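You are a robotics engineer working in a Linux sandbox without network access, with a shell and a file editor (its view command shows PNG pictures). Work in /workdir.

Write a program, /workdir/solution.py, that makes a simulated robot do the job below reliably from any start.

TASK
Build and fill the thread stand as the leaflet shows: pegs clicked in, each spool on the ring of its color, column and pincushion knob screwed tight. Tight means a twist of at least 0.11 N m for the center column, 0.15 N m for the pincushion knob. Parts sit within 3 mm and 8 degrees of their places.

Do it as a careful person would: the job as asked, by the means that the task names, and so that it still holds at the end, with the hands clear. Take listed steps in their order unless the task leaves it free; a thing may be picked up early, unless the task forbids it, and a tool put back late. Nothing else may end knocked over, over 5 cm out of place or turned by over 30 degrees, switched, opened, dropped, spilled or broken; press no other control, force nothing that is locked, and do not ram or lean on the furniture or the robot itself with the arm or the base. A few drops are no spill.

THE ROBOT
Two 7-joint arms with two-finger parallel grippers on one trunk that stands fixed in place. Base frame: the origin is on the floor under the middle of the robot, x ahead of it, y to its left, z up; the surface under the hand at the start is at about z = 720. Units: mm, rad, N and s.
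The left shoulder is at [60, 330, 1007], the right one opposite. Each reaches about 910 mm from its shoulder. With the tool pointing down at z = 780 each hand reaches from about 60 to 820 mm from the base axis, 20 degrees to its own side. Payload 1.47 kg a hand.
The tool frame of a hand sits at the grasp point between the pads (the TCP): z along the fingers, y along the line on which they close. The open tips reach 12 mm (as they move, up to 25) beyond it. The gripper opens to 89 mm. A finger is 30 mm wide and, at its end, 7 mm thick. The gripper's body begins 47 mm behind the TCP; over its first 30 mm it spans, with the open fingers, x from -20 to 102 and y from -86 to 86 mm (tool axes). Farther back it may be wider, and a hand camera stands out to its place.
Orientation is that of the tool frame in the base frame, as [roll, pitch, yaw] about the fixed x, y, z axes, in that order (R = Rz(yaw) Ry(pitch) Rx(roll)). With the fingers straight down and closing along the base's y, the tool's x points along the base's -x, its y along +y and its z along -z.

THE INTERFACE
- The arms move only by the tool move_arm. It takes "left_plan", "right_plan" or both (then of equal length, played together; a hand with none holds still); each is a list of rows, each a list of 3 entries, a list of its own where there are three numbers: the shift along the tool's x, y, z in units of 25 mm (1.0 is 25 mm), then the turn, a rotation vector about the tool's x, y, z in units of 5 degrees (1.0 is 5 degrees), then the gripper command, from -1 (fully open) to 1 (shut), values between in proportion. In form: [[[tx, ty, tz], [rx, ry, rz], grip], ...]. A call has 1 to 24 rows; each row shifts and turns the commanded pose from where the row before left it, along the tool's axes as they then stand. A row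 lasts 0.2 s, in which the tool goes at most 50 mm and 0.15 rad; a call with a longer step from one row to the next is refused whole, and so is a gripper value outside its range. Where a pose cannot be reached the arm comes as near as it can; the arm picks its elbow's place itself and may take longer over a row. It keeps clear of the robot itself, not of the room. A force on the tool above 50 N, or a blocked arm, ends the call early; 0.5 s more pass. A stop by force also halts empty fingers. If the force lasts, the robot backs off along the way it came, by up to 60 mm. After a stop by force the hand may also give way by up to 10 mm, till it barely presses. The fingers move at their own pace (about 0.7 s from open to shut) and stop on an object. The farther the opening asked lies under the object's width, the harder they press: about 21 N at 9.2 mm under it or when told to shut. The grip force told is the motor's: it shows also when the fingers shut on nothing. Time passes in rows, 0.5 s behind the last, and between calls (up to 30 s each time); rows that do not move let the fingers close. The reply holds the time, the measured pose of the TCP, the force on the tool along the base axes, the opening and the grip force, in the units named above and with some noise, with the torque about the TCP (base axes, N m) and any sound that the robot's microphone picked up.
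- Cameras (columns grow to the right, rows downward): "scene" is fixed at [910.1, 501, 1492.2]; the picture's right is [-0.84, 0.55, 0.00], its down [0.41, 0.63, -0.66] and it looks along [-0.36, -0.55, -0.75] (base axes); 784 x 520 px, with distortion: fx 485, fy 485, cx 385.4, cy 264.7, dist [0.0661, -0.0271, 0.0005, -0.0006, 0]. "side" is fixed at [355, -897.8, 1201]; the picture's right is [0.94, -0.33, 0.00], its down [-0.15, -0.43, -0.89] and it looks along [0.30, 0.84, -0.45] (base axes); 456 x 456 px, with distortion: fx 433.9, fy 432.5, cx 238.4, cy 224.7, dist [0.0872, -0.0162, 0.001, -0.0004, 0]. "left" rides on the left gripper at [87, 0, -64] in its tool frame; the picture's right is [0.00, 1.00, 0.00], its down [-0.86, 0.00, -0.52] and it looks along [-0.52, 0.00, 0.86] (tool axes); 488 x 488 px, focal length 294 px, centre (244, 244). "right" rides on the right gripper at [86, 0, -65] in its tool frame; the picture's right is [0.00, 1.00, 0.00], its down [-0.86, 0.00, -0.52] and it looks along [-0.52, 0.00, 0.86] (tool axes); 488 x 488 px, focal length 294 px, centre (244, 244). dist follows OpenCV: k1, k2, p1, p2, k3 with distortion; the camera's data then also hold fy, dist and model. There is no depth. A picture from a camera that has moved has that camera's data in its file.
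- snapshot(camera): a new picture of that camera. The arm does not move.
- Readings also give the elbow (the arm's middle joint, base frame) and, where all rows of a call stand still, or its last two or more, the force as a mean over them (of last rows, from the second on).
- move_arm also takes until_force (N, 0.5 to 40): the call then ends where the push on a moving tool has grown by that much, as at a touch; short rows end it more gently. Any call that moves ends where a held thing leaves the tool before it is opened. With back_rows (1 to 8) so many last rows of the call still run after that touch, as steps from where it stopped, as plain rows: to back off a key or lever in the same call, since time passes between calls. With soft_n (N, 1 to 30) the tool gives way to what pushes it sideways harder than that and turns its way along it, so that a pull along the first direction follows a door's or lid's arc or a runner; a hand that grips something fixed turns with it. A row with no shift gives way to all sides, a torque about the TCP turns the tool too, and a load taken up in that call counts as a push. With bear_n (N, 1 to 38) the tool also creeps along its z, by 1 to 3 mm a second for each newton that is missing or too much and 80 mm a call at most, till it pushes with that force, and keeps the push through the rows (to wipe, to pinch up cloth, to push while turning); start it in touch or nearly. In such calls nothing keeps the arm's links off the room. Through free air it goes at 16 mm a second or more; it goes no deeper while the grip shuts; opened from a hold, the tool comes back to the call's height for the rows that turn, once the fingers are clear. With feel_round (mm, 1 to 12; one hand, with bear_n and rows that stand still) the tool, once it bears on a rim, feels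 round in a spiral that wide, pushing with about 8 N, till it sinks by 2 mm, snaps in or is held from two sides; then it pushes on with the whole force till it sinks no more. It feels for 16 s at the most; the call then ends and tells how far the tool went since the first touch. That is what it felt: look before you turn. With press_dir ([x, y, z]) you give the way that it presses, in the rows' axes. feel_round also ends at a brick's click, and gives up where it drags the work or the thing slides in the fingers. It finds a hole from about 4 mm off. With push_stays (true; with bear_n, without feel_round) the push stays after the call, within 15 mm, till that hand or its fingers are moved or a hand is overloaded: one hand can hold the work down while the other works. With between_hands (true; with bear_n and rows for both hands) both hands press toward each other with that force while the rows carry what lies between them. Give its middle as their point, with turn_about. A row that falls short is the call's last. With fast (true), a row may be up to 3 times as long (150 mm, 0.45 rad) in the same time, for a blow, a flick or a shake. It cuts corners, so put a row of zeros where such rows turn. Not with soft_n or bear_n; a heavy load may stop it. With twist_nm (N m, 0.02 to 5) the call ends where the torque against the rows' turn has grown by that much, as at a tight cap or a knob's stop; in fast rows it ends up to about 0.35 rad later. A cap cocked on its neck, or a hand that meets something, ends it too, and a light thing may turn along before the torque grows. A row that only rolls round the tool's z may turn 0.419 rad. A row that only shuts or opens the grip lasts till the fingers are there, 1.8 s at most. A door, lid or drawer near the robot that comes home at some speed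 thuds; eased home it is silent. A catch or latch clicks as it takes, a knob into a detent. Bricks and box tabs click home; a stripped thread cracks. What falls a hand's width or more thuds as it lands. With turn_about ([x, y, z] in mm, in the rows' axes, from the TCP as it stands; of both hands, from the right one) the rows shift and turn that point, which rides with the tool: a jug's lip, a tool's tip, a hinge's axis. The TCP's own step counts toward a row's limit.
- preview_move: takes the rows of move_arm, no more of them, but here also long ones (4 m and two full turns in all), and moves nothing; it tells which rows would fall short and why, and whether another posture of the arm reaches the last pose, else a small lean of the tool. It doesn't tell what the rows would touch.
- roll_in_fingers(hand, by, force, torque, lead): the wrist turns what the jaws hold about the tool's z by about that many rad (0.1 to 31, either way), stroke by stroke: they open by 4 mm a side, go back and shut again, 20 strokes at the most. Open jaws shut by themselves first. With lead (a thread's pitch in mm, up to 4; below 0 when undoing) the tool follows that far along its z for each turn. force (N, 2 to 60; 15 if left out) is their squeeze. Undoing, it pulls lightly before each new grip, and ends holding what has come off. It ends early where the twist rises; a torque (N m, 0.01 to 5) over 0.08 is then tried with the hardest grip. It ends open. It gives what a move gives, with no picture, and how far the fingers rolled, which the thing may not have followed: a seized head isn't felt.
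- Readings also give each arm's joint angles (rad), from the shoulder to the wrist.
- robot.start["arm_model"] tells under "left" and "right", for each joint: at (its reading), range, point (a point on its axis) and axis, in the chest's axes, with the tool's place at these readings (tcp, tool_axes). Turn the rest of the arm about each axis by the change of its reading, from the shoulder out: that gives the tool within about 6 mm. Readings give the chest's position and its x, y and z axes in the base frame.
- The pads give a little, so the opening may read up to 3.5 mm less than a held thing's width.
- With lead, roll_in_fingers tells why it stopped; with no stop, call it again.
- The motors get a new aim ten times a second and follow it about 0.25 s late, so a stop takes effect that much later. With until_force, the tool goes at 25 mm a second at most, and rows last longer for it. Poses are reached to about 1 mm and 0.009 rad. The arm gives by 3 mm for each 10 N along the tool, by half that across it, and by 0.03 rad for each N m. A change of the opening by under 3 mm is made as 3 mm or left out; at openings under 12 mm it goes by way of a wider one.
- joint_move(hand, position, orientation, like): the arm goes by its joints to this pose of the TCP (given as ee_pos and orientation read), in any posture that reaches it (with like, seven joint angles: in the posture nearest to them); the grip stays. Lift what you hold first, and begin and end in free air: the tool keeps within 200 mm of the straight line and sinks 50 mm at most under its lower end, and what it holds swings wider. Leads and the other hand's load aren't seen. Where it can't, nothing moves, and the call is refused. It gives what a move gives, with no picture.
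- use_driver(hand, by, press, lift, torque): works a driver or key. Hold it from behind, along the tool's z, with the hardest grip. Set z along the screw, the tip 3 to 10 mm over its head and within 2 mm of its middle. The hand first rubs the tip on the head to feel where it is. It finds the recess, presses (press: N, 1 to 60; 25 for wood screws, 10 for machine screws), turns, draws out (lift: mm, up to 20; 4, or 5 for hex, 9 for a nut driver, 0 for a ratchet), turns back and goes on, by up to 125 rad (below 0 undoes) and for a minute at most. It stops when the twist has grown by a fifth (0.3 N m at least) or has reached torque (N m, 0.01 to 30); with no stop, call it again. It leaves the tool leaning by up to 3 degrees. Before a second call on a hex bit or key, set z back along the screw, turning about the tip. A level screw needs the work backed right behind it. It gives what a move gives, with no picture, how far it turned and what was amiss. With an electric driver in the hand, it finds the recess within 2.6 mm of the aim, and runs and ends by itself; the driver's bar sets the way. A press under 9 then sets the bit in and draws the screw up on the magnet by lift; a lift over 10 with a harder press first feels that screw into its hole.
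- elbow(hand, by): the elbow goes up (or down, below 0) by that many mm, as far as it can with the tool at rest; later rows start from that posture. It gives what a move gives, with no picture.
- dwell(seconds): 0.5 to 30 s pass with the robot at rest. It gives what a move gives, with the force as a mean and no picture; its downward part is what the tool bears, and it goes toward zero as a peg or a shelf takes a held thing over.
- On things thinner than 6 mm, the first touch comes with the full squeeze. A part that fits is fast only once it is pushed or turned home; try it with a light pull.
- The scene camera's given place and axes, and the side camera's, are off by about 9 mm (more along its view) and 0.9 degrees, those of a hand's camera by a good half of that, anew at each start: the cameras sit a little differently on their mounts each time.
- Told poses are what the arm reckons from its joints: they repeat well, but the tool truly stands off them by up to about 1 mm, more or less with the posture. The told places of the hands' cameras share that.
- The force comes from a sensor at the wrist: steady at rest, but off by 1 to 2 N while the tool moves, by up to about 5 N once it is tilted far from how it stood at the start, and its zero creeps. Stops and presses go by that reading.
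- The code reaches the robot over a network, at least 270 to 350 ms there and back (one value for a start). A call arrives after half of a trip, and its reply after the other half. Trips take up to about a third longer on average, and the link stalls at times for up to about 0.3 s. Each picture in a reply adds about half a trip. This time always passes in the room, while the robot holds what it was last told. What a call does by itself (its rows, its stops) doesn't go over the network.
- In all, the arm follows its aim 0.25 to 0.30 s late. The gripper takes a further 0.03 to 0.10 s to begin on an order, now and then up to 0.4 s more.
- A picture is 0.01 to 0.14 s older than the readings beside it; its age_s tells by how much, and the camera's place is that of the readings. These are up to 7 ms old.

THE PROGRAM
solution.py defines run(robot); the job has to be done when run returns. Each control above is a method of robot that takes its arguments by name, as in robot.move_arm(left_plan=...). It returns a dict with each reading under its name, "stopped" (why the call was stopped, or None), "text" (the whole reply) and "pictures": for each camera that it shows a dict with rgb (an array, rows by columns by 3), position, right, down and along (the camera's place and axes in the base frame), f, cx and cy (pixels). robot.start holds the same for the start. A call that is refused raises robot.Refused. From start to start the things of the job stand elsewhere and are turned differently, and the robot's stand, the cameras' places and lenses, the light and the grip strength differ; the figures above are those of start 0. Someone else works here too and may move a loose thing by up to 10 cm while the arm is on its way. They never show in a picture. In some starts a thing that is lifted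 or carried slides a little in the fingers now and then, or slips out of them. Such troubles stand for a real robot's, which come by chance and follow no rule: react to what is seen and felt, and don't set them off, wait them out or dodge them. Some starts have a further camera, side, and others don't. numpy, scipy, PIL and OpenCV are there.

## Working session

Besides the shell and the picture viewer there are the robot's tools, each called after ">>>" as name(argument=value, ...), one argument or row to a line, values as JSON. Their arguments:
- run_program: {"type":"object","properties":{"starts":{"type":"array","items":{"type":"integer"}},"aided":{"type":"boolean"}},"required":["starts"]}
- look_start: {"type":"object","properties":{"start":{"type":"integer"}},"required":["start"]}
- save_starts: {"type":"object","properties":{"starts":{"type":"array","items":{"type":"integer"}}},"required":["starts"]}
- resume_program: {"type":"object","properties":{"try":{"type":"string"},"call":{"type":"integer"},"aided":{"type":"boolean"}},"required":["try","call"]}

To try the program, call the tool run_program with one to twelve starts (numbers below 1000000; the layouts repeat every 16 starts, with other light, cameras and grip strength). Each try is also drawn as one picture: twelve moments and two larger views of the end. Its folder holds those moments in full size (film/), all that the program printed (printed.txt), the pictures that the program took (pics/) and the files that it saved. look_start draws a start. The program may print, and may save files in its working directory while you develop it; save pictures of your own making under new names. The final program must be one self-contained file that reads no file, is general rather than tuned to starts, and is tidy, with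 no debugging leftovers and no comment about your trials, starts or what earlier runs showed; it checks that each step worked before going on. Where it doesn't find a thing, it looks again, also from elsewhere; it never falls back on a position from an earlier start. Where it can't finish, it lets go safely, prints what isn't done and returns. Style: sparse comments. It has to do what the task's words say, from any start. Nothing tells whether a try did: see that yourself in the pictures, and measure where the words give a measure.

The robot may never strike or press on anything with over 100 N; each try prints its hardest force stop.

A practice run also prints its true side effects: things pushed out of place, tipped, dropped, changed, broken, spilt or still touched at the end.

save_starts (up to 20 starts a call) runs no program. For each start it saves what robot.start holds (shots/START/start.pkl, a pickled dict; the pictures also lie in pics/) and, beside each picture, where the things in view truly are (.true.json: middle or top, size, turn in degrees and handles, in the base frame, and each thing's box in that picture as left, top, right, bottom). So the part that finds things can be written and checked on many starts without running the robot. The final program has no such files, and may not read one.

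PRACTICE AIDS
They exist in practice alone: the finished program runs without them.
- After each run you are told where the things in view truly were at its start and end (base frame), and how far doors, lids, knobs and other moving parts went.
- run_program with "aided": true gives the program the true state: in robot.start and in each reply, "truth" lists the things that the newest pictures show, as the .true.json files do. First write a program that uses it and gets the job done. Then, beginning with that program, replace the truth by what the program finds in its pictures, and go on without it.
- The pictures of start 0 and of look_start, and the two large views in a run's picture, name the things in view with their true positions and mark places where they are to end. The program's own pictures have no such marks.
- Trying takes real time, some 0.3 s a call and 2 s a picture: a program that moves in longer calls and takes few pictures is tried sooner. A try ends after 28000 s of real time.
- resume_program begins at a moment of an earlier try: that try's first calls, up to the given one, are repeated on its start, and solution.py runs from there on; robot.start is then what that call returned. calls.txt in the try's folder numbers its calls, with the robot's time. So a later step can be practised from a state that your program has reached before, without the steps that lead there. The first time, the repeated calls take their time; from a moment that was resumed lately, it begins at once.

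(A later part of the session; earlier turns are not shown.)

```bash
cd /workdir; cat src/d_world.py
```

```text
# ---------------------------------------------------------------- the work place

TABLE_GUESS, MAT_THICKNESS = 720.0, 6.0
LEAFLET_SLOPE, LEAFLET_HEIGHT, LEAFLET_WIDTH = np.radians(60), 260.0, 420.0
AREA = np.array([[380.0, -660.0], [960.0, 660.0]])


def convincing(model, pose, score, seen_before=False):
    """A spool or a peg needs a good match, as a ring or a rim on wood looks somewhat like one."""
    stray_peg = model is PEG and (pose.tilt > 0.5 or not seen_before)
    return score + 0.05 * seen_before > (0.5 if stray_peg else 0.45 if model.kind == "spool" else 0.3)


def on_plane(view, pixel, z):
    ray = view.camera.R @ np.r_[(np.asarray(pixel) - view.centre) / view.f, 1]
    return view.camera.p + ray * (z - view.camera.p[2]) / min(ray[2], -0.05)


def spot_rings(view, z):
    """The base's rough pose in one view, and the pixels of the rings that agree with it."""
    blobs = []
    for color in COLORS:
        mask = cv2.morphologyEx(np.uint8(view.labels == LABEL[color]), cv2.MORPH_OPEN, np.ones((3, 3)))
        _, _, stats, centres = cv2.connectedComponentsWithStats(mask)
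        blobs += [(color, c, on_plane(view, c, z)) for c, s in zip(centres[1:], stats[1:]) if s[4] > 150]
    best = None, {}
    for (first, _, a), (second, _, b) in itertools.combinations(blobs, 2):
        seen, known = b - a, RINGS[second] - RINGS[first]
        if first == second or abs(np.linalg.norm(seen) / np.linalg.norm(known) - 1) > 0.1:
            continue
        pose = standing([0, 0, 0], np.arctan2(seen[1], seen[0]) - np.arctan2(known[1], known[0]))
        pose = pose.shifted((a + b) / 2 - pose((RINGS[first] + RINGS[second]) / 2))
        agree = {color: pixel for color, pixel, at in blobs if np.linalg.norm(pose(RINGS[color]) - at) < 7}
        around = view.label(pose([108 * heading(angle) for angle in range(19)]))
        if len(agree) > max(3, len(best[1])) and (around == LABEL["mat"]).sum() > 0.4 * (around != UNSEEN).sum():
            best = pose, agree
    return best


def calibrate(views, z, felt):
    """The camera's error on its mount and the base's pose, from views of the rings. None if they don't agree."""
    sights = [(view, *spot_rings(view, z + BASE_HEIGHT)) for view in views]
    sights = [sight for sight in sights if sight[2]]
    if len(sights) < 4:
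        return None
    start = np.r_[np.zeros(6), sights[0][1].p, sights[0][1].yaw]
    slack = np.r_[[10] * 3, [0.02] * 3, 100, 100, 10, 1]

    def base_at(x):
        return standing([*x[6:8], z if felt else x[8]], x[9])

    def solve(guess, marks, scale):
        def errors(x):
            parts = [(x - start) / slack]
            for view, points, pixels, normals in marks:
                view.correct(x[:6])
                error = view.project(base_at(x)(points)) - pixels
                parts.append(error.ravel() if normals is None else (error * normals).sum(1))
            return np.concatenate(parts)
        return least_squares(errors, guess, loss="cauchy", f_scale=scale, x_scale=slack).x

    x = solve(start, [(view, [RINGS[c] for c in rings], np.array(list(rings.values())), None)
                      for view, _, rings in sights], 3.0)
    spokes = np.array([heading(angle) for angle in np.linspace(0, 2 * np.pi, 40, endpoint=False)] * 6)
    points = np.repeat(list(RINGS.values()), 40, 0) + RING_RADIUS * spokes
    inner = np.hypot(*points[:, :2].T) < 76
    points, tangents = points[inner], np.cross(UP, spokes[inner])
    for reach in (6, 4, 3, 2):
        base, marks, misfits = base_at(x), [], []
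        for view, _, _ in sights:
            view.correct(x[:6])
            normals = view.normals(base(points), tangents @ base.R.T)
            offsets, weights = view.edges(base(points), normals, reach)
            pixels = view.project(base(points)) + offsets[:, None] * normals
            marks.append((view, points, pixels, normals * weights[:, None]))
            misfits.append(np.median(np.abs(offsets) + 2 * (weights < 0.3)))
        x = solve(x, marks, 0.4)
    log("misfits", np.round(misfits, 2))  # dbg
    return (x[:6], base_at(x)) if max(misfits[-4:]) < 2 else None


def floor_cells(step, z):
    xs, ys = (np.arange(lo, hi, step) for lo, hi in AREA.T)
    return np.stack(np.broadcast_arrays(xs[:, None], ys, z), -1)


def share_showing(views, material, cells):
    labels = np.array([view.label(cells) for view in views])
    return (labels == LABEL[material]).sum(0) / np.maximum((labels != UNSEEN).sum(0), 1)


def largest_patch(mask):
    count, patches, stats, _ = cv2.connectedComponentsWithStats(
        cv2.morphologyEx(np.uint8(mask), cv2.MORPH_OPEN, np.ones((3, 3))))
    return patches == (1 + stats[1:, 4].argmax() if count > 1 else -1)


@dataclass(eq=False)
class Part:
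    model: Model
    pose: Pose = None
    seat: object = None
    inspected: bool = False
    misses: tuple = ()
    views: tuple = ()

    @property
    def name(self):
        return f"{self.model.color} spool" if self.model.color else self.model.kind

    @property
    def centre(self):
        return self.pose(self.model.middle)


class World:
    """What stands where."""

    def __init__(self, base, views):
        self.base = base
        self.mat_z = base.p[2]
        self.table_z = self.mat_z - MAT_THICKNESS
        cells = floor_cells(2.0, self.mat_z)
        patch = largest_patch(share_showing(views, "mat", cells) > 0.5)
        centre, size, angle = cv2.minAreaRect(np.float32(cells[patch][:, :2]))
        self.mat, self.mat_size = standing([*centre, self.mat_z], np.radians(angle)), np.array(size) + 2
        self.leaflet = self.find_leaflet(views)
        self.leaflet_points = self.cover_leaflet()
        self.holders, self.parts, self.phantoms = [], [], []

    def find_leaflet(self, views):
        """The leaflet's lower edge: behind the base, the line where the table's wood gives way to bluer paper."""
        cells = np.stack(np.broadcast_arrays(np.arange(110, 270, 2.0)[:, None], np.arange(-450, 450, 6.0), 0.0), -1)
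        best = 0.06, None
        for yaw in np.radians(np.arange(-14, 15)):
            frame, steps, counts = standing([*self.base.p[:2], self.table_z], yaw), 0, 0
            for view in views:
                index = view.index(frame(cells))
                blueness = 2 * np.log(view.smooth[index][..., 2] / view.smooth[index][..., 0])
                seen = ~np.isin(view.labels[index], [UNSEEN, LABEL["mat"]])
                seen = seen[4:] & seen[:-4]
                steps, counts = steps + np.clip(blueness[4:] - blueness[:-4], -0.1, 0.4) * seen, counts + seen
            steps = cv2.blur(steps / np.maximum(counts, 1), (int(LEAFLET_WIDTH / 6) + 1, 3), borderType=cv2.BORDER_CONSTANT)
            if steps.max() > best[0]:
                best = steps.max(), Pose(frame(cells[2:][np.unravel_index(steps.argmax(), steps.shape)]), frame.R)
        log("leaflet", round(best[0], 2))  # dbg
        return best[1]

    def cover_leaflet(self):
        if self.leaflet is None:
            return np.zeros((0, 3))
        half, points = LEAFLET_WIDTH / 2, []
        for z in np.arange(0, LEAFLET_HEIGHT, 6.0):
            x = z / np.tan(LEAFLET_SLOPE)
            points += [(x, y, z) for y in np.linspace(-half, half, 60)]
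            points += [(back, y, z) for back in np.arange(x, 200, 12) for y in (-half, half)]
        return self.leaflet(points)

    def on_leaflet(self, points):
        if self.leaflet is None:
            return np.zeros(points.shape[:-1], bool)
        q = self.leaflet.local(points)
        return (q[..., 0] > 0) & (np.abs(q[..., 1]) < LEAFLET_WIDTH / 2)

    def inside_mat(self, points):
        return (self.mat_size / 2 - np.abs(self.mat.local(points)[..., :2])).min(-1)

    def ground(self, points, margin=0.0):
        """The height of whatever lies under the points: table, mat, base or tier."""
        out = np.linalg.norm((points - self.base.p)[..., :2], axis=-1) - margin
        tier = (COLUMN_SHOULDER + DISC) * any(part.seat for part in self.parts if part.model is TIER)
        return (self.table_z + MAT_THICKNESS * (self.inside_mat(points) > -margin)
                + BASE_HEIGHT * (out < BASE.radius) + tier * (out < TIER.radius))

    def things(self, *left_out):
        return ([(BASE, self.base)] + [(HOLDER, pose) for pose in self.holders]
                + [(part.model, part.pose) for part in self.parts if part.pose and part not in left_out])

    def holder_of(self, pose):
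        return next((holder for holder in self.holders if np.linalg.norm(holder.p - pose.p) < 6), None)

    def empty_holders(self):
        taken = [self.holder_of(part.pose) for part in self.parts if part.pose]
        return [holder for holder in self.holders if not any(holder is other for other in taken)]

    def move_base(self, pose):
        for part in self.parts:
            if part.seat:
                part.pose = pose @ self.base.inverse() @ part.pose
        self.base = pose

    def level_under(self, model, pose):
        """The height of the ground that bears the part, or None where it may tip over an edge or sink into a hole."""
        if model is PEG and any(np.hypot(*(self.base(at) - pose(PEG.middle))[:2]) < 3 for at in RINGS.values()):
            return None
        level = self.ground(pose(model.hull), 2).max()
        return level if self.ground(pose(model.points.mean(0)), -3) > level - 1 else None

    def settle(self, model, pose, views, others=(), radius=5.0):
        """Measures a loose part. A lying column is tried both ways round, as its rod is hard to make out."""
        fits = [self.fit_at_rest(model, pose, views, others, radius)]
        if model is COLUMN and pose.tilt > 1:
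            fits.append(self.fit_at_rest(model, fits[0][0] @ Pose(UP * COLUMN_SHOULDER, DOWN), views, others, 5))
            fits = [(pose, score * np.clip(rod_contrast(pose, views) / 2, 0.3, 1)) for pose, score in fits]
        pose, score = max(fits, key=lambda hit: hit[1])
        return pose, score - (self.doubt_of_peg(pose, views, others) if model is PEG and abs(pose.axis[2]) < 0.9 else 0)

    def doubt_of_peg(self, pose, views, others):
        """Many a wooden edge looks like a lying peg. A true one has ends, and rests on both sides of its middle."""
        axis = pose(np.linspace(0, PEG.height, 12)[:, None] * UP)
        borne = axis[:, 2] - self.ground(axis, 3) < PEG.radius + 2.5
        for model, at in others:
            if model is not BASE:
                borne |= np.linalg.norm(axis[:, None] - at(model.cloud), axis=-1).min(1) < PEG.radius + 4
        further = [pose.shifted(side * PEG.height * pose.axis) for side in (-1, 1)]
        if self.ground(pose.p, 40) > self.mat_z + 1:
            further += [pose.turned(side * 0.8 * UP, self.base.p) for side in (-1, 1)]
        endless = max(match(PEG, other, views, grid(2), others).max() for other in further)
        log("   doubt", pose(PEG.middle).round(), round(np.degrees(pose.tilt)), round(endless, 2), borne * 1)  # dbg
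        return max(endless - 0.3, 0) + 0.15 * (not (borne[:7].any() and borne[5:].any()))

    def fit_at_rest(self, model, guess, views, others, radius):
        """On even ground a part stands or lies level, unless it clearly leans on something."""
        pose, score = track(model, guess, views, [8, 8, 4, 0.2, 0.2, 0.3], others, grid(radius))
        fits = []
        for near in (pose, guess.shifted(pose(model.middle) - guess(model.middle)))[:1 + (model is KNOB)]:
            rest = min(rest_tilts(model), key=lambda tilt: abs(tilt - near.tilt))
            flat = near.turned(unit(np.cross(UP, near.axis)) * (rest - near.tilt), near(model.middle))
            level = self.level_under(model, flat)
            if level is not None:
                flat = flat.shifted(UP * (level - flat(model.hull)[:, 2].min()))
                fits.append(track(model, flat, views, [8, 8, 0.3, 0.003, 0.003, 0.3], others, grid(3)))
        return max(fits + [(pose, score * (0.8 if fits else 1))], key=lambda hit: hit[1])

    def search(self, model, views, others, count=1, near=None, radius=130):
        """Up to count places where the views show such a part, best first."""
        def possible(pose):
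            core = pose(model.solids[0].core())
            sunk = (self.ground(core, -4) - core[:, 2]).max() > 4 + 4 * (model is not PEG)
            return not (sunk or any(overlap(model, pose, *other) for other in others)) and any(
                view.shows(model, pose, others) > 0.4 for view in closest_views(views, pose(model.middle)))

        plain = Model("tier", model.solids[0], step=model.step) if model is TIER else model
        found, others = [], list(others)
        hints = (self.peg_hints([view.without(others) for view in views], near, radius) if model is PEG
                 else self.hints(plain, views, near, radius))
        for pose in best_hints(model, hints, 5 + 4 * count, possible):
            close = closest_views(views, pose(model.middle))
            if model is TIER:
                pose, _ = self.settle(plain, pose, close, others)
                pose = max((pose @ standing([0, 0, 0], yaw) for yaw in np.radians(np.arange(0, 90, 3))),
                           key=lambda turned: match(model, turned, close)[0])
            found.append(self.settle(model, pose, close, others, 3.0))
        chosen = []
        for pose, score in sorted(found, key=lambda hit: self.refuted(model, hit[0]) - hit[1]):
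            if len(chosen) < count and convincing(model, pose, score) and possible(pose):
                chosen.append((pose, score))
                others.append((model, pose))
        return chosen

    def forget(self, part):
        """Notes that the part isn't where it seemed to be, and returns that place."""
        spot, part.pose = part.centre, None
        self.phantoms.append((part.model, spot))
        return spot

    def refuted(self, model, pose):
        """How often a close look has shown no such part at this place."""
        return sum(kind is model and np.linalg.norm(pose(model.middle) - at) < 8 for kind, at in self.phantoms)

    def hints(self, model, views, near, radius):
        """Rough poses at rest, with their matches, wherever the views show the part's colour."""
        spacing = 48 if model.kind == "tier" else 24
        for spot in self.likely_spots(model, views, spacing, near is None):
            if near is not None and np.linalg.norm((spot - near)[:2]) > radius + spacing:
                continue
            places = spot + grid(0.72 * spacing, 2.4)
            places[:, 2] = self.ground(places)
            places = places[~self.on_leaflet(places)]
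            close = closest_views(views, spot + UP * self.ground(spot))
            for pose in rest_poses(model) if len(places) else ():
                scores = match(model, pose.shifted(places[len(places) // 2]), close, places - places[len(places) // 2])
                yield scores.max(), pose.shifted(places[scores.argmax()])

    def peg_hints(self, views, near, radius):
        """A peg may also be in a hole or lean on things: what a single view shows is tried at each slope and depth."""
        def inner(pose):
            return pose.tilt > 1 and self.inside_mat(pose(PEG.middle)) > 12

        yield from self.hints(PEG, views, near, radius)
        for pose in [standing(self.base(at) - 8 * UP) for at in RINGS.values()]:
            yield match(PEG, pose, views)[0], pose
        for view in views if len(views) > 1 else ():
            for pose in best_hints(PEG, self.hints(PEG, [view], near, radius), 5, inner):
                centre = pose(PEG.middle)
                sight, close = unit(view.camera.p - centre), closest_views(views, centre)
                for slope in np.radians(range(-63, 64, 7)):
                    turned = pose.turned(slope * unit(np.cross(pose.axis, sight)), centre)
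                    shifts = np.mgrid[-20:45:2.5, -12:13:3].reshape(2, -1).T @ [sight, turned.axis]
                    scores = match(PEG, turned, close, shifts)
                    yield scores.max(), turned.shifted(shifts[scores.argmax()])

    def likely_spots(self, model, views, spacing, far_and_wide):
        material = model.color or {"column": "walnut", "knob": "pink", "bobbin": "grey"}.get(model.kind, "wood")
        cells = floor_cells(3.0, 0.0)
        cells[..., 2] = self.ground(cells) + (45 if model is RACKED_PEG else {"knob": 22, "spool": 15}.get(model.kind, 4))
        share = share_showing(views, material, cells) * ~self.on_leaflet(cells)
        if model.kind == "peg":
            share = share * (self.inside_mat(cells) > (0 if far_and_wide else -70))
        share = cv2.blur(share, (2, 2) if model.kind == "peg" else (3, 3))
        size = spacing // 3
        best = cv2.dilate(share, np.ones((size, size)), anchor=(size // 2, size // 2))[::size, ::size]
        spots = cells[::size, ::size] * [1, 1, 0]
        if model is RACKED_PEG or model.kind == "tier" and far_and_wide:
            best[np.linalg.norm((spots - self.base.p)[..., :2], axis=-1) < BASE.radius - 20] = 0
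        return spots[best > 0.4]


def best_hints(model, hints, count, possible):
    """The poses of the best hints, without near repeats."""
    chosen = []
    for score, pose in sorted(hints, key=lambda hint: -hint[0]):
        if len(chosen) == count or score < 0.1:
            break
        alike = [between(pose.axis, old.axis) for old in chosen
                 if np.linalg.norm(old(model.middle) - pose(model.middle)) < 14]
        if len(alike) < 3 and min(alike, default=1) > 0.4 and possible(pose):
            chosen.append(pose)
    return chosen


def closest_views(views, point, count=4):
    showing = [view for view in views if (view.label(point + grid(10, 10)) != UNSEEN).any()]
    return sorted(showing, key=lambda view: np.linalg.norm(view.camera.p - point))[:count]


def rod_contrast(column, views):
    """How much the place of the column's rod differs in colour from both of its sides."""
    axis, contrasts = column(np.arange(COLUMN_SHOULDER + 5, COLUMN.height - 2)[:, None] * UP), []
    for view in views:
        points = axis + np.array([-6, -1.5, 0, 1.5, 6])[:, None, None] * unit(np.cross(column.axis, view.camera.p - axis))
        shade = view.smooth[view.index(points)]
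        difference = np.linalg.norm(shade[1:-1] - shade[[0, -1], None], axis=-1).mean(1).min(0)
        contrasts += list(difference[(view.label(points) != UNSEEN).all(0)])
    return np.median(contrasts) if len(contrasts) > 5 else 1.6


def rest_tilts(model):
    return {RACKED_PEG: [0], KNOB: [0, 1.12], COLUMN: [0, 1.585]}.get(
        model, [0] if model.kind == "tier" else [0, np.pi / 2, np.pi])


def grounded(model, tilt, turn):
    """The part tilted and just touching the ground, with its middle over the origin."""
    pose = Pose(np.zeros(3), rot(UP * np.radians(turn)) @ rot([0, tilt, 0]))
    return pose.shifted(-pose(model.middle) * [1, 1, 0] - UP * pose(model.hull)[:, 2].min())


def rest_poses(model):
    """The ways in which a part can stand or lie."""
    turns = {COLUMN: range(0, 360, 12), KNOB: range(0, 360, 30), PEG: range(0, 180, 6)}.get(model, range(0, 180, 15))
    return [grounded(model, tilt, turn) for tilt in rest_tilts(model)[:2] for turn in (turns if tilt else [0])]


def overlap(model, pose, other, other_pose):
    distance = np.linalg.norm(pose(model.middle) - other_pose(other.middle))
    if other is HOLDER or distance > model.size + other.size:
        return False
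    if model.kind == "spool" and other is PEG and np.abs(other_pose.local(pose([0 * UP, 40 * UP]))[:, :2]).max() < 2.5:
        return False
    if model is other and distance < 1.5 * min(model.radius, model.height / 2):
        return True
    return any(b.solids[0].contains(q.local(p(a.solids[0].core())), 0).mean() > 0.2
               for a, p, b, q in ((model, pose, other, other_pose), (other, other_pose, model, pose)))
```

```bash
cd /workdir; cat src/e_arm.py src/f_plan.py
```

```text
# ---------------------------------------------------------------- the arms

FULL_OPEN = 89.0
WRIST_BACK, WRIST_OFFSET, MAX_STRETCH, FULL_STRETCH = 247.0, 76.0, 639.0, 646.0
ROW_SHIFT, ROW_TURN, MAX_ROWS = 47.0, 0.145, 24
STROKE, LEAD = 4.7, 1.0
SAG, SPREAD = 0.9, 0.3  # mm that the outstretched arm gives upward and outward for each newton of push


class Setback(Exception):
    """Something didn't work out, but can be tried again."""


class Trouble(Exception):
    """The job can't go on."""


def tool_pose(coords):
    """Coords are the TCP's place, its yaw, and its lean about the base's x and y."""
    return Pose(np.array(coords[:3], float), rot([*coords[4:], 0]) @ rot(UP * coords[3]) @ DOWN)


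def row(start, end, opening):
    turn = Rotation.from_matrix(start.R.T @ end.R).as_rotvec(degrees=True)
    return [(start.local(end.p) / 25).tolist(), (turn / 5).tolist(), float(np.clip(1 - 2 * opening / FULL_OPEN, -1, 1))]


class Arm:
    def __init__(self, robot, name):
        self.robot, self.name, self.side = robot, name, 1 if name == "left" else -1
        self.shoulder = np.array(robot.start["chest position"]) + [60, 330 * self.side, 0]
        self.opening = FULL_OPEN
        self.mount, self.white = np.zeros(6), None
        self.offset, self.lens_offset, self.lens_gaps = np.zeros(3), np.zeros(3), []
        self.held = self.hold = None
        self.clicks = 0
        self.read(robot.start)
        self.tare()
        self.came_from = self.pose.p

    def read(self, reply, trust=0.0):
        """Takes in the readings. Trust is the weight of the reckoned aim against the measured pose."""
        self.reply = reply
        self.pose = Pose(reply[f"{self.name}_ee_pos"] + self.offset,
                         Rotation.from_euler("xyz", reply[f"{self.name}_orientation"]).as_matrix())
        self.width = reply[f"{self.name}_gripper_width"]
        self.joints = reply[f"{self.name}_joint angles"]
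        self.strain = np.array([reply[f"{self.name}_ft_force"][2], reply[f"{self.name}_wrist_torque"][2]])
        self.clicks += bool(re.search("heard:.*(snap|click)", reply.get("text", "")))
        if trust:
            miss = Rotation.from_matrix(self.aim.R @ self.pose.R.T).as_rotvec()
            self.aim = Pose(self.pose.p + np.clip(trust * (self.aim.p - self.pose.p), -0.7, 0.7),
                            rot(trust * miss) @ self.pose.R)
        else:
            self.aim = self.pose
        log_reply(self, reply)  # dbg

    def align(self, shift):
        """Shifts the camera's told places, and the readings of the TCP into agreement with them."""
        self.lens_offset, self.offset = shift, shift + np.mean(self.lens_gaps, 0)
        self.pose, self.aim = self.pose.shifted(self.offset), self.aim.shifted(self.offset)

    def tare(self):
        self.zero = self.strain

    @property
    def load(self):
        return (self.strain - self.zero)[0]

    @property
    def twist(self):
        return (self.strain - self.zero)[1]

    def wrist(self, pose):
        return pose.p - WRIST_BACK * pose.axis - self.shoulder

    def bearing(self, pose):
        x, y, _ = self.wrist(pose)
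        return np.arctan2(y, x)

    def winding(self, pose):
        """How far the last joint is turned from its end stop, at which the camera faces the shoulder."""
        x = rot(swing(pose.axis, -UP)) @ pose.R[:, 0]
        return (self.side * (np.arctan2(-x[1], -x[0]) - self.bearing(pose)) + 0.1) % (2 * np.pi) - 0.1

    def coords(self, pose):
        return np.r_[pose.p, self.bearing(pose) + self.side * self.winding(pose), swing(-UP, pose.axis)[:2]]

    def stretch(self, pose):
        wrist = self.wrist(pose)
        along = wrist @ pose.axis
        return np.hypot(along, np.linalg.norm(wrist - along * pose.axis) - WRIST_OFFSET)

    def reaches(self, pose, limit=MAX_STRETCH):
        margin = 0.25 + 0.5 * between(pose.axis, -UP)
        return (self.stretch(pose) < limit and np.linalg.norm(self.wrist(pose)[:2]) > 270
                and margin < self.winding(pose) < 5.9 - margin)

    def drawn_in(self, pose):
        while self.stretch(pose) > MAX_STRETCH - 2:
            pose = pose.shifted(-3 * heading(self.bearing(pose)))
        return pose

    def facing(self, point, winding, pitch=0.0):
        """The tool pointing down at a place, with its camera tipped up by the pitch."""
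        x, y, _ = np.array(point, float) - self.shoulder
        pose = tool_pose([*point, np.arctan2(y, x) + self.side * winding, 0, 0])
        return pose @ Pose(np.zeros(3), rot([0, pitch, 0]))

    def steps(self, start, waypoints, shift=ROW_SHIFT, turn=ROW_TURN):
        poses = [start]
        for goal in waypoints:
            a, b = self.coords(poses[-1]), self.coords(goal)
            angle = abs(b[3] - a[3]) + np.linalg.norm((b - a)[4:]) + 1e-6
            count = max(np.linalg.norm((b - a)[:3]) / shift, angle / turn)
            poses += [tool_pose(c) for c in np.linspace(a, b, int(np.ceil(count)) + 1)[1:]]
        return poses

    def move(self, *waypoints, opening=None, shift=ROW_SHIFT, rest=0, **options):
        """Goes through the waypoints; False if a touch or a limit ended that early."""
        self.opening = self.opening if opening is None else opening
        self.came_from = self.aim.p if waypoints else self.came_from
        poses = self.steps(self.aim, waypoints, shift)
        poses += poses[-1:] * rest
        for i in range(0, len(poses) - 1, MAX_ROWS):
            piece = poses[i:i + MAX_ROWS + 1]
            plan = [row(a, b, self.opening) for a, b in zip(piece, piece[1:])]
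            reply = self.robot.move_arm(**{f"{self.name}_plan": plan}, **options)
            arrived = not reply["stopped"] and "out of reach" not in reply["text"]
            self.aim = piece[-1]
            self.read(reply, 0.7 * (arrived and "bear_n" not in options))
            if not arrived:
                return False
        return True

    def go(self, *waypoints, **options):
        if not self.move(*waypoints, **options):
            raise self.setback()

    def setback(self):
        return Setback(f"the {self.name} arm didn't get there: {self.reply['stopped'] or 'out of reach'}")

    def grip(self, opening):
        self.move(opening=opening, rest=1)

    def sink(self, over, z, pace=3.0):
        """Comes in under a pose, then goes straight down to a height or till it touches."""
        self.aim = self.pose
        self.move(over.shifted(-2 * UP), over.shifted(UP * (z - over.p[2])), until_force=3, shift=pace)

    def feel(self, over, z, force):
        """The height at which the tool is held up under a pose."""
        self.go(over, rest=1)
        self.tare()
        self.sink(over, z)
        self.push(force, over.p)
        height = self.pose.p[2]
        self.ease()
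        return height

    def probe(self, over, floor, mouth, drop, radius, force):
        """Feels for a hole under a pose and at six spots round it; True once the tool has dropped below the mouth."""
        self.go(over, rest=1)
        self.tare()
        for aside in [np.zeros(3)] + [radius * heading(i * np.pi / 3) for i in range(6)]:
            if aside.any():
                raised = self.aim.shifted(3.5 * UP)
                over = over.shifted(UP * (raised.p[2] - over.p[2]))
                self.go(raised, over.shifted(aside), rest=1)
            self.sink(over.shifted(aside), floor)
            if self.pose.p[2] > mouth - drop - 1:
                self.push(force, over.p + aside)
            log("probe", (self.pose.p - over.p)[:2].round(1), round(self.pose.p[2] - mouth, 1), round(self.load, 1))  # dbg
            height = self.pose.p[2]
            self.ease()
            if height < mouth - drop:
                return True
            mouth = max(height, mouth - 0.4)
        return False

    def push(self, force, over):
        """Presses down till something clicks or the force is reached, and keeps the tool over the spot."""
        clicks, floor = self.clicks, self.pose.p[2] - 8
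        for _ in range(4 + int(force / 3)):
            more = min(force - self.load, 4.5)
            if more < 1 or self.clicks > clicks or self.pose.p[2] < floor:
                break
            inward = -0.7 * SPREAD * more * heading(self.bearing(self.pose))
            self.move(self.aim.shifted(inward - SAG * more * UP + 0.7 * (over - self.pose.p) * [1, 1, 0]), rest=1)

    def ease(self):
        """Takes the push off."""
        if self.load > 2:
            self.move(self.aim.shifted(self.load * (SAG * UP + 0.7 * SPREAD * heading(self.bearing(self.pose)))), rest=1)

    def roll(self, angle, pace=0.4):
        """Turns about the tool's own axis."""
        count = int(np.ceil(abs(angle) / pace))
        plan = [row(self.aim, self.aim @ standing([0, 0, 0], angle / count), self.opening) for _ in range(count)]
        if plan:
            self.read(self.robot.move_arm(**{f"{self.name}_plan": plan}))

    def wind_back(self):
        self.roll(self.side * self.joints[6] - STROKE / 2)

    def screw_stroke(self, axis, twist):
        """Turns clockwise about an upright axis, following the thread; False if the twist rose first."""
        angles = np.arange(0, self.side * self.joints[6] + STROKE / 2, 0.14)[1:]
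        return self.move(*[self.aim.turned(-UP * angle, axis).shifted(-UP * LEAD * angle / (2 * np.pi))
                           for angle in angles], twist_nm=twist)

    def could(self, *waypoints):
        poses = self.steps(self.aim, waypoints, 2000, 1.5)[:MAX_ROWS + 1]
        plan = [row(a, b, self.opening) for a, b in zip(poses, poses[1:])]
        try:
            text = self.robot.preview_move(**{f"{self.name}_plan": plan})["text"]
        except self.robot.Refused:
            return True
        log("preview", text)  # dbg
        return "fall short" not in text

    def snapshot(self):
        picture = self.robot.snapshot(camera=self.name)["pictures"][self.name]
        self.lens_gaps.append(picture["position"] - self.pose(LENS) + self.offset)
        return {**picture, "position": picture["position"] + self.lens_offset}, self.width

    def look(self):
        view = View(*self.snapshot(), self.mount, self.white)
        log_view(self, view)  # dbg
        return view
# ---------------------------------------------------------------- grasps and paths

@dataclass
class Zone:
    """A stretch of a part's axis that the pads can hold, and where along it and how deep they best do so.

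    A lying peg is also pinched with a corner of the pads, which lets the tool lean without meeting the ground.
    """
    low: float
    high: float
    width: float
    height: float
    depth: float
    corner: float = 0.0


ZONES = {
    "column": [Zone(27, 66, 24, 52, 12), Zone(68, 93, 6, 84, 8)],
    "peg": [Zone(20, 66, 7, 54, 9), Zone(55, 59.5, 7, 57, 1.8, 13.2), Zone(55, 59.5, 7, 57, 1.8, -13.2)],
    "spool": [Zone(0, 44, 30, 32, 12)],
    "tier": [Zone(DISC, HUB_TOP, 23.8, 12, 4.2)],
    "bobbin": [Zone(0, 11.5, 20.6, 6, 4.2)],
    "knob": [Zone(17, 27, 42.6, 22, 10)],
}
SPINS = np.radians(np.arange(0, 360, 10))
BETWEEN_PINS = np.radians([45, 135, 225, 315])


@dataclass
class Grasp:
    zone: Zone
    pitch: float
    depth: float

    def tool(self, spin):
        """The tool's pose in the part's frame."""
        R = rot(UP * spin) @ DOWN @ rot([0, self.pitch, 0])
        # A short part is held near the pads' lower corner, where they reach farthest down its side.
        short = self.zone.high < 12 or self.zone.high - self.zone.low < 15 and abs(self.pitch) < 0.7
        aside = self.zone.corner or np.clip(-35 * self.pitch, -7, 7) * short
        return Pose(UP * self.zone.height - R @ [aside, 0, tip_reach(self.zone.width) - self.depth], R)

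    def contact(self):
        """The length of the part's axis that lies between the pads."""
        x, _, z = self.tool(0).local(np.arange(self.zone.low, self.zone.high, 0.5)[:, None] * UP).T
        return 0.5 * ((np.abs(x) < 14) & (z < tip_reach(self.zone.width) - min(2, self.zone.width / 7))).sum()


@dataclass
class Plan:
    arm: Arm
    grasp: Grasp
    start: Pose
    pick: Pose
    opening: float
    goal: Pose
    place: Pose


class Room:
    """Tells how much space the gripper has."""

    def __init__(self, world, *left_out):
        self.world = world
        self.points = np.vstack([pose(model.cloud) for model, pose in world.things(*left_out)] + [world.leaflet_points])

    def around(self, point, radius=330):
        nearby = copy.copy(self)
        nearby.points = self.points[np.linalg.norm(self.points - point, axis=1) < radius]
        return nearby

    def gaps(self, pose, opening, margin=1.0, points=None):
        boxes = np.vstack([finger_boxes(opening)[:4] + np.outer([-1, 1], [margin, margin, 0]),
                           BODY_BOXES + np.array([[-4], [4]])])
        q = pose.local(self.points if points is None else points)
        q[:, 1] = np.abs(q[:, 1])
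        q = q[((q > boxes[:, 0].min(0) - 25) & (q < boxes[:, 1].max(0) + 25)).all(1)][:, None]
        outside = np.maximum(np.maximum(boxes[:, 0] - q, q - boxes[:, 1]), 0)
        return np.r_[np.sqrt((outside ** 2).sum(-1).min(1, initial=625)), 25]

    def headroom(self, pose, opening):
        fingers, body = pose(corners(finger_boxes(opening))), pose(corners(BODY_BOXES))
        fingers = np.linspace(fingers[:, :4], fingers[:, 4:], 6)
        return min((fingers[..., 2] - self.world.ground(fingers, 3)).min(), body[..., 2].min() - self.world.mat_z - 8)

    def clearance(self, pose, opening, held=None, hold=None):
        gap = min(self.gaps(pose, opening).min(), self.headroom(pose, opening))
        if held:
            x, y, z = (pose @ hold).local(self.points).T
            beside, beyond = np.hypot(x, y) - held.radius, np.maximum(-z, z - held.height)
            gap = min(gap, np.hypot(np.maximum(beside, 0), np.maximum(beyond, 0)).min(initial=25),
                      (pose @ hold)(held.cloud)[:, 2].min() - self.world.mat_z)
        return gap

    def crowding(self, pose, opening, shut, ways, own):
        """A cost that grows as things come close to the gripper at and on its ways to the pose; inf at a clash."""
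        if min(self.headroom(pose, opening), self.headroom(pose, shut)) < 0.9:
            return np.inf
        cost = 0
        for shift in [np.zeros(3)] + [way * distance for way in ways for distance in (12, 26, 45)]:
            gaps = self.gaps(pose.shifted(shift), opening)
            if gaps.min() < 1 or self.gaps(pose.shifted(shift), opening, 0, own).min() < 0.9:
                return np.inf
            cost = max(cost, np.exp(-gaps.min() / 6) + 0.2 * np.log1p(np.exp(-gaps / 4).sum()))
        return cost


def release_opening(zone):
    return max(zone.width + 7, 13)


def spins_for(model):
    return BETWEEN_PINS if model is TIER else SPINS


def best_pick(arm, room, part, start, grasp):
    """The cost, tool pose and opening of the best way to take a part with this grasp."""
    best, own = (np.inf, None, None), start(part.model.cloud)
    steepest = -0.65 if grasp.zone.corner else -0.45
    for spin in spins_for(part.model):
        pose = start @ grasp.tool(spin)
        if pose.axis[2] > steepest or not (arm.reaches(pose) and arm.reaches(pose.shifted(20 * UP))):
            continue
        for spare in (14, 9, 6):
            opening = max(grasp.zone.width + spare, 12.5)
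            cost = room.crowding(pose, opening, grasp.zone.width, [-pose.axis, UP], own)
            cost += 2 / spare + 0.04 * abs(arm.winding(pose) - 2) + 2 * abs(pose.R[2, 1]) * (start.tilt > 0.5)
            cost += sum(np.linalg.norm(pose(LENS) - miss(LENS)) < 40 for miss in part.misses)
            if cost < best[0]:
                best = cost, pose, opening
    return best


def best_place(arm, room, model, goal, grasp, winding, lift):
    best, own = (np.inf, None), goal(model.cloud)
    limit = FULL_STRETCH if model in (COLUMN, KNOB) else MAX_STRETCH
    for spin in spins_for(model):
        pose = goal @ grasp.tool(spin)
        if abs(pose.R[2, 1]) < 0.1 and pose.axis[2] < -0.05 and arm.reaches(pose.shifted(lift * UP), limit):
            cost = room.crowding(pose, release_opening(grasp.zone), grasp.zone.width, [UP], own)
            cost += 0.05 * abs(arm.winding(pose) - winding) + max(arm.stretch(pose) - 600, 0) / 200
            if cost < best[0]:
                best = cost, pose
    return best


def either_way_up(part):
    """The poses that the part can be taken to have, as some have two like ends. A lying one has its x on top."""
    poses = [part.pose] + [part.pose @ Pose(UP * part.model.height, DOWN)] * (part.model.kind in ("spool", "peg", "bobbin"))
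    poses = [pose for pose in poses if pose.tilt < max(2, min(each.tilt for each in poses) + 0.01)]
    return [pose @ standing([0, 0, 0], np.arctan2(pose.R[2, 1], pose.R[2, 0]) * (pose.tilt > 0.5)) for pose in poses]


def plans(arms, room, part, goals, pitches, least_contact, lift=25.0):
    """Ways to carry the part to one of the goals with one grasp, the likeliest first."""
    model = part.model
    near_start, near_goals = room.around(part.centre), [room.around(goal.p) for goal in goals]
    for group in pitches:
        options = []
        for arm, zone, pitch, start in itertools.product(arms, ZONES[model.kind], group, either_way_up(part)):
            if zone.corner and start.tilt < 0.5:
                continue
            for depth in np.arange(zone.depth, -5, -max(zone.depth / 8, 0.8)):
                grasp = Grasp(zone, np.radians(pitch), depth)
                if grasp.contact() < min(least_contact, (zone.high - zone.low) * least_contact / 25):
                    break
                pick_cost, pick, opening = best_pick(arm, near_start, part, start, grasp)
                if pick is None:
                    continue
                places = [(*best_place(arm, near, model, goal, grasp, arm.winding(pick), lift), goal)
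                          for goal, near in zip(goals, near_goals)]
                cost, place, goal = min(places, default=(0, None, None),
                                        key=lambda option: option[0] + np.linalg.norm(option[2].p - start.p) / 2000)
                if place is not None:
                    cost += pick_cost + 4 / grasp.contact() + 0.7 * (zone is not ZONES[model.kind][0])
                    cost += max(arm.stretch(pick) - 560, 0) / 300 + 5 * max(between(place.axis, -UP) - 0.8, 0) * (model is PEG)
                    options.append((cost, Plan(arm, grasp, start, pick, opening, goal, place)))
                    break
        yield from (plan for _, plan in sorted(options, key=lambda option: option[0]))


def free_spots(world, part, arms, seat):
    """Roomy places on the mat from where a hand can take the part to its seat."""
    def distances(arm, points):
        return np.linalg.norm((points - arm.shoulder)[..., :2], axis=-1)

    points = Room(world, part).points[::3, :2]
    spots = world.mat(grid(460, 20))
    finishers = [arm for arm in arms if distances(arm, seat) < max(690, min(distances(a, seat) for a in arms) + 1)]
    spots = spots[(world.inside_mat(spots) > part.model.radius + 8)
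                  & np.any([distances(arm, spots) < 680 for arm in finishers], 0)]
    space = np.linalg.norm(spots[:, None, :2] - points, axis=-1).min(1) - part.model.radius
    nearest = min(arms, key=lambda arm: distances(arm, part.centre))
    merit = np.minimum(space, 70) - np.abs(spots[:, 1] - seat[1]) / 12 - np.maximum(distances(nearest, spots) - 660, 0)
    chosen = []
    for i in np.argsort(-merit):
        if space[i] > 4 and len(chosen) < 4 and all(np.linalg.norm(spots[i] - spot) > 55 for spot in chosen):
            chosen.append(spots[i])
    return chosen


def drags(arms, world, part):
    """Arms, poses with the shut fingertips on the part's top, and ways along which to draw it into the open."""
    room, cloud = Room(world, part).around(part.centre), part.pose(part.model.cloud)
    top = np.r_[part.centre[:2], cloud[np.linalg.norm((cloud - part.centre)[:, :2], axis=1) < 15, 2].max()]
    beside = room.points[room.points[:, 2] > cloud[:, 2].min() + 2, :2]

    def merit(way):
        path = top + np.outer([0.3, 0.6, 1], way)
        gaps = np.linalg.norm(path[:, None, :2] - beside, axis=-1).min(1, initial=part.model.radius + 50)
        distance = min(np.linalg.norm((path[-1] - arm.shoulder)[:2]) for arm in arms)
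        return gaps.sum() + min(world.inside_mat(path[-1]), 30) - 2 * max(distance - 640, 0)

    ways = sorted((45 * heading(angle) for angle in SPINS[::2]), key=merit, reverse=True)[:4]
    for way, pitch, arm in itertools.product(ways, (0, 0.25, -0.25, 0.5, -0.5, 0.75), arms):
        options = []
        for winding, aside in itertools.product(np.arange(0.5, 5.6, 0.15), grid(1) * min(part.model.radius / 2, 5)):
            pose = arm.facing(top, winding, pitch)
            pose = pose.shifted(top + aside - pose([-14 * np.sign(pitch), 0, tip_reach(0)]))
            poses = [pose.shifted(shift) for shift in (0 * UP, 15 * UP, 30 * UP, way / 2, way)]
            if all(arm.reaches(each) and room.clearance(each, 0) > 1 for each in poses):
                options.append((min(room.clearance(pose, 0), 6) - np.linalg.norm(aside), pose))
        if options:
            yield arm, max(options, key=lambda option: option[0])[1], way


def route(arm, room, start, goal, opening, held=None, hold=None):
    """Waypoints from the start to the goal that keep clear of things and within reach."""
    ends = [min(room.clearance(pose, opening, held, hold) - 0.5, 14) for pose in (start, goal)]

    def at(pose, z, back):
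        return arm.drawn_in(Pose(np.r_[min(pose.p[0], max(pose.p[0] - back, 520)), pose.p[1], z], pose.R))

    def shortfall(waypoints):
        worst = 0
        for pose in arm.steps(start, waypoints, 18, 0.15)[1:]:
            wanted = min(14, *(gap + 0.15 * np.linalg.norm(pose.p - end.p) for gap, end in zip(ends, (start, goal))))
            worst = max(worst, wanted - room.clearance(pose, opening, held, hold), arm.stretch(pose) - FULL_STRETCH - 1)
            if worst > 15:
                break
        return worst

    top, tried = max(start.p[2], goal.p[2]), []
    heights = sorted(itertools.product([start.p[2], start.p[2] + 30] + [top + rise for rise in (0, 30, 65, 110, 160)],
                                       [goal.p[2], goal.p[2] + 30] + [top + rise for rise in (0, 30, 65, 110, 160)]), key=sum)
    options = [[at(start, first, back), at(goal, second, back), goal]
               for back in (0, 60, 130) for first, second in dict.fromkeys(heights) if max(first, second) < 1030]
    options = [[goal]] + options + [
        [at(start, start.p[2] + 30, 0), at(start, z, 130), at(goal, z, 130), at(goal, goal.p[2] + 30, 0), goal]
        for z in (top + 50, 960)]
    for waypoints in options:
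        tried.append((shortfall(waypoints), waypoints))
        if tried[-1][0] <= 0:
            break
    log("route", round(min(option[0] for option in tried), 1), len(tried), arm.coords(goal).round(2))  # dbg
    return min(tried, key=lambda option: option[0])[1]
```

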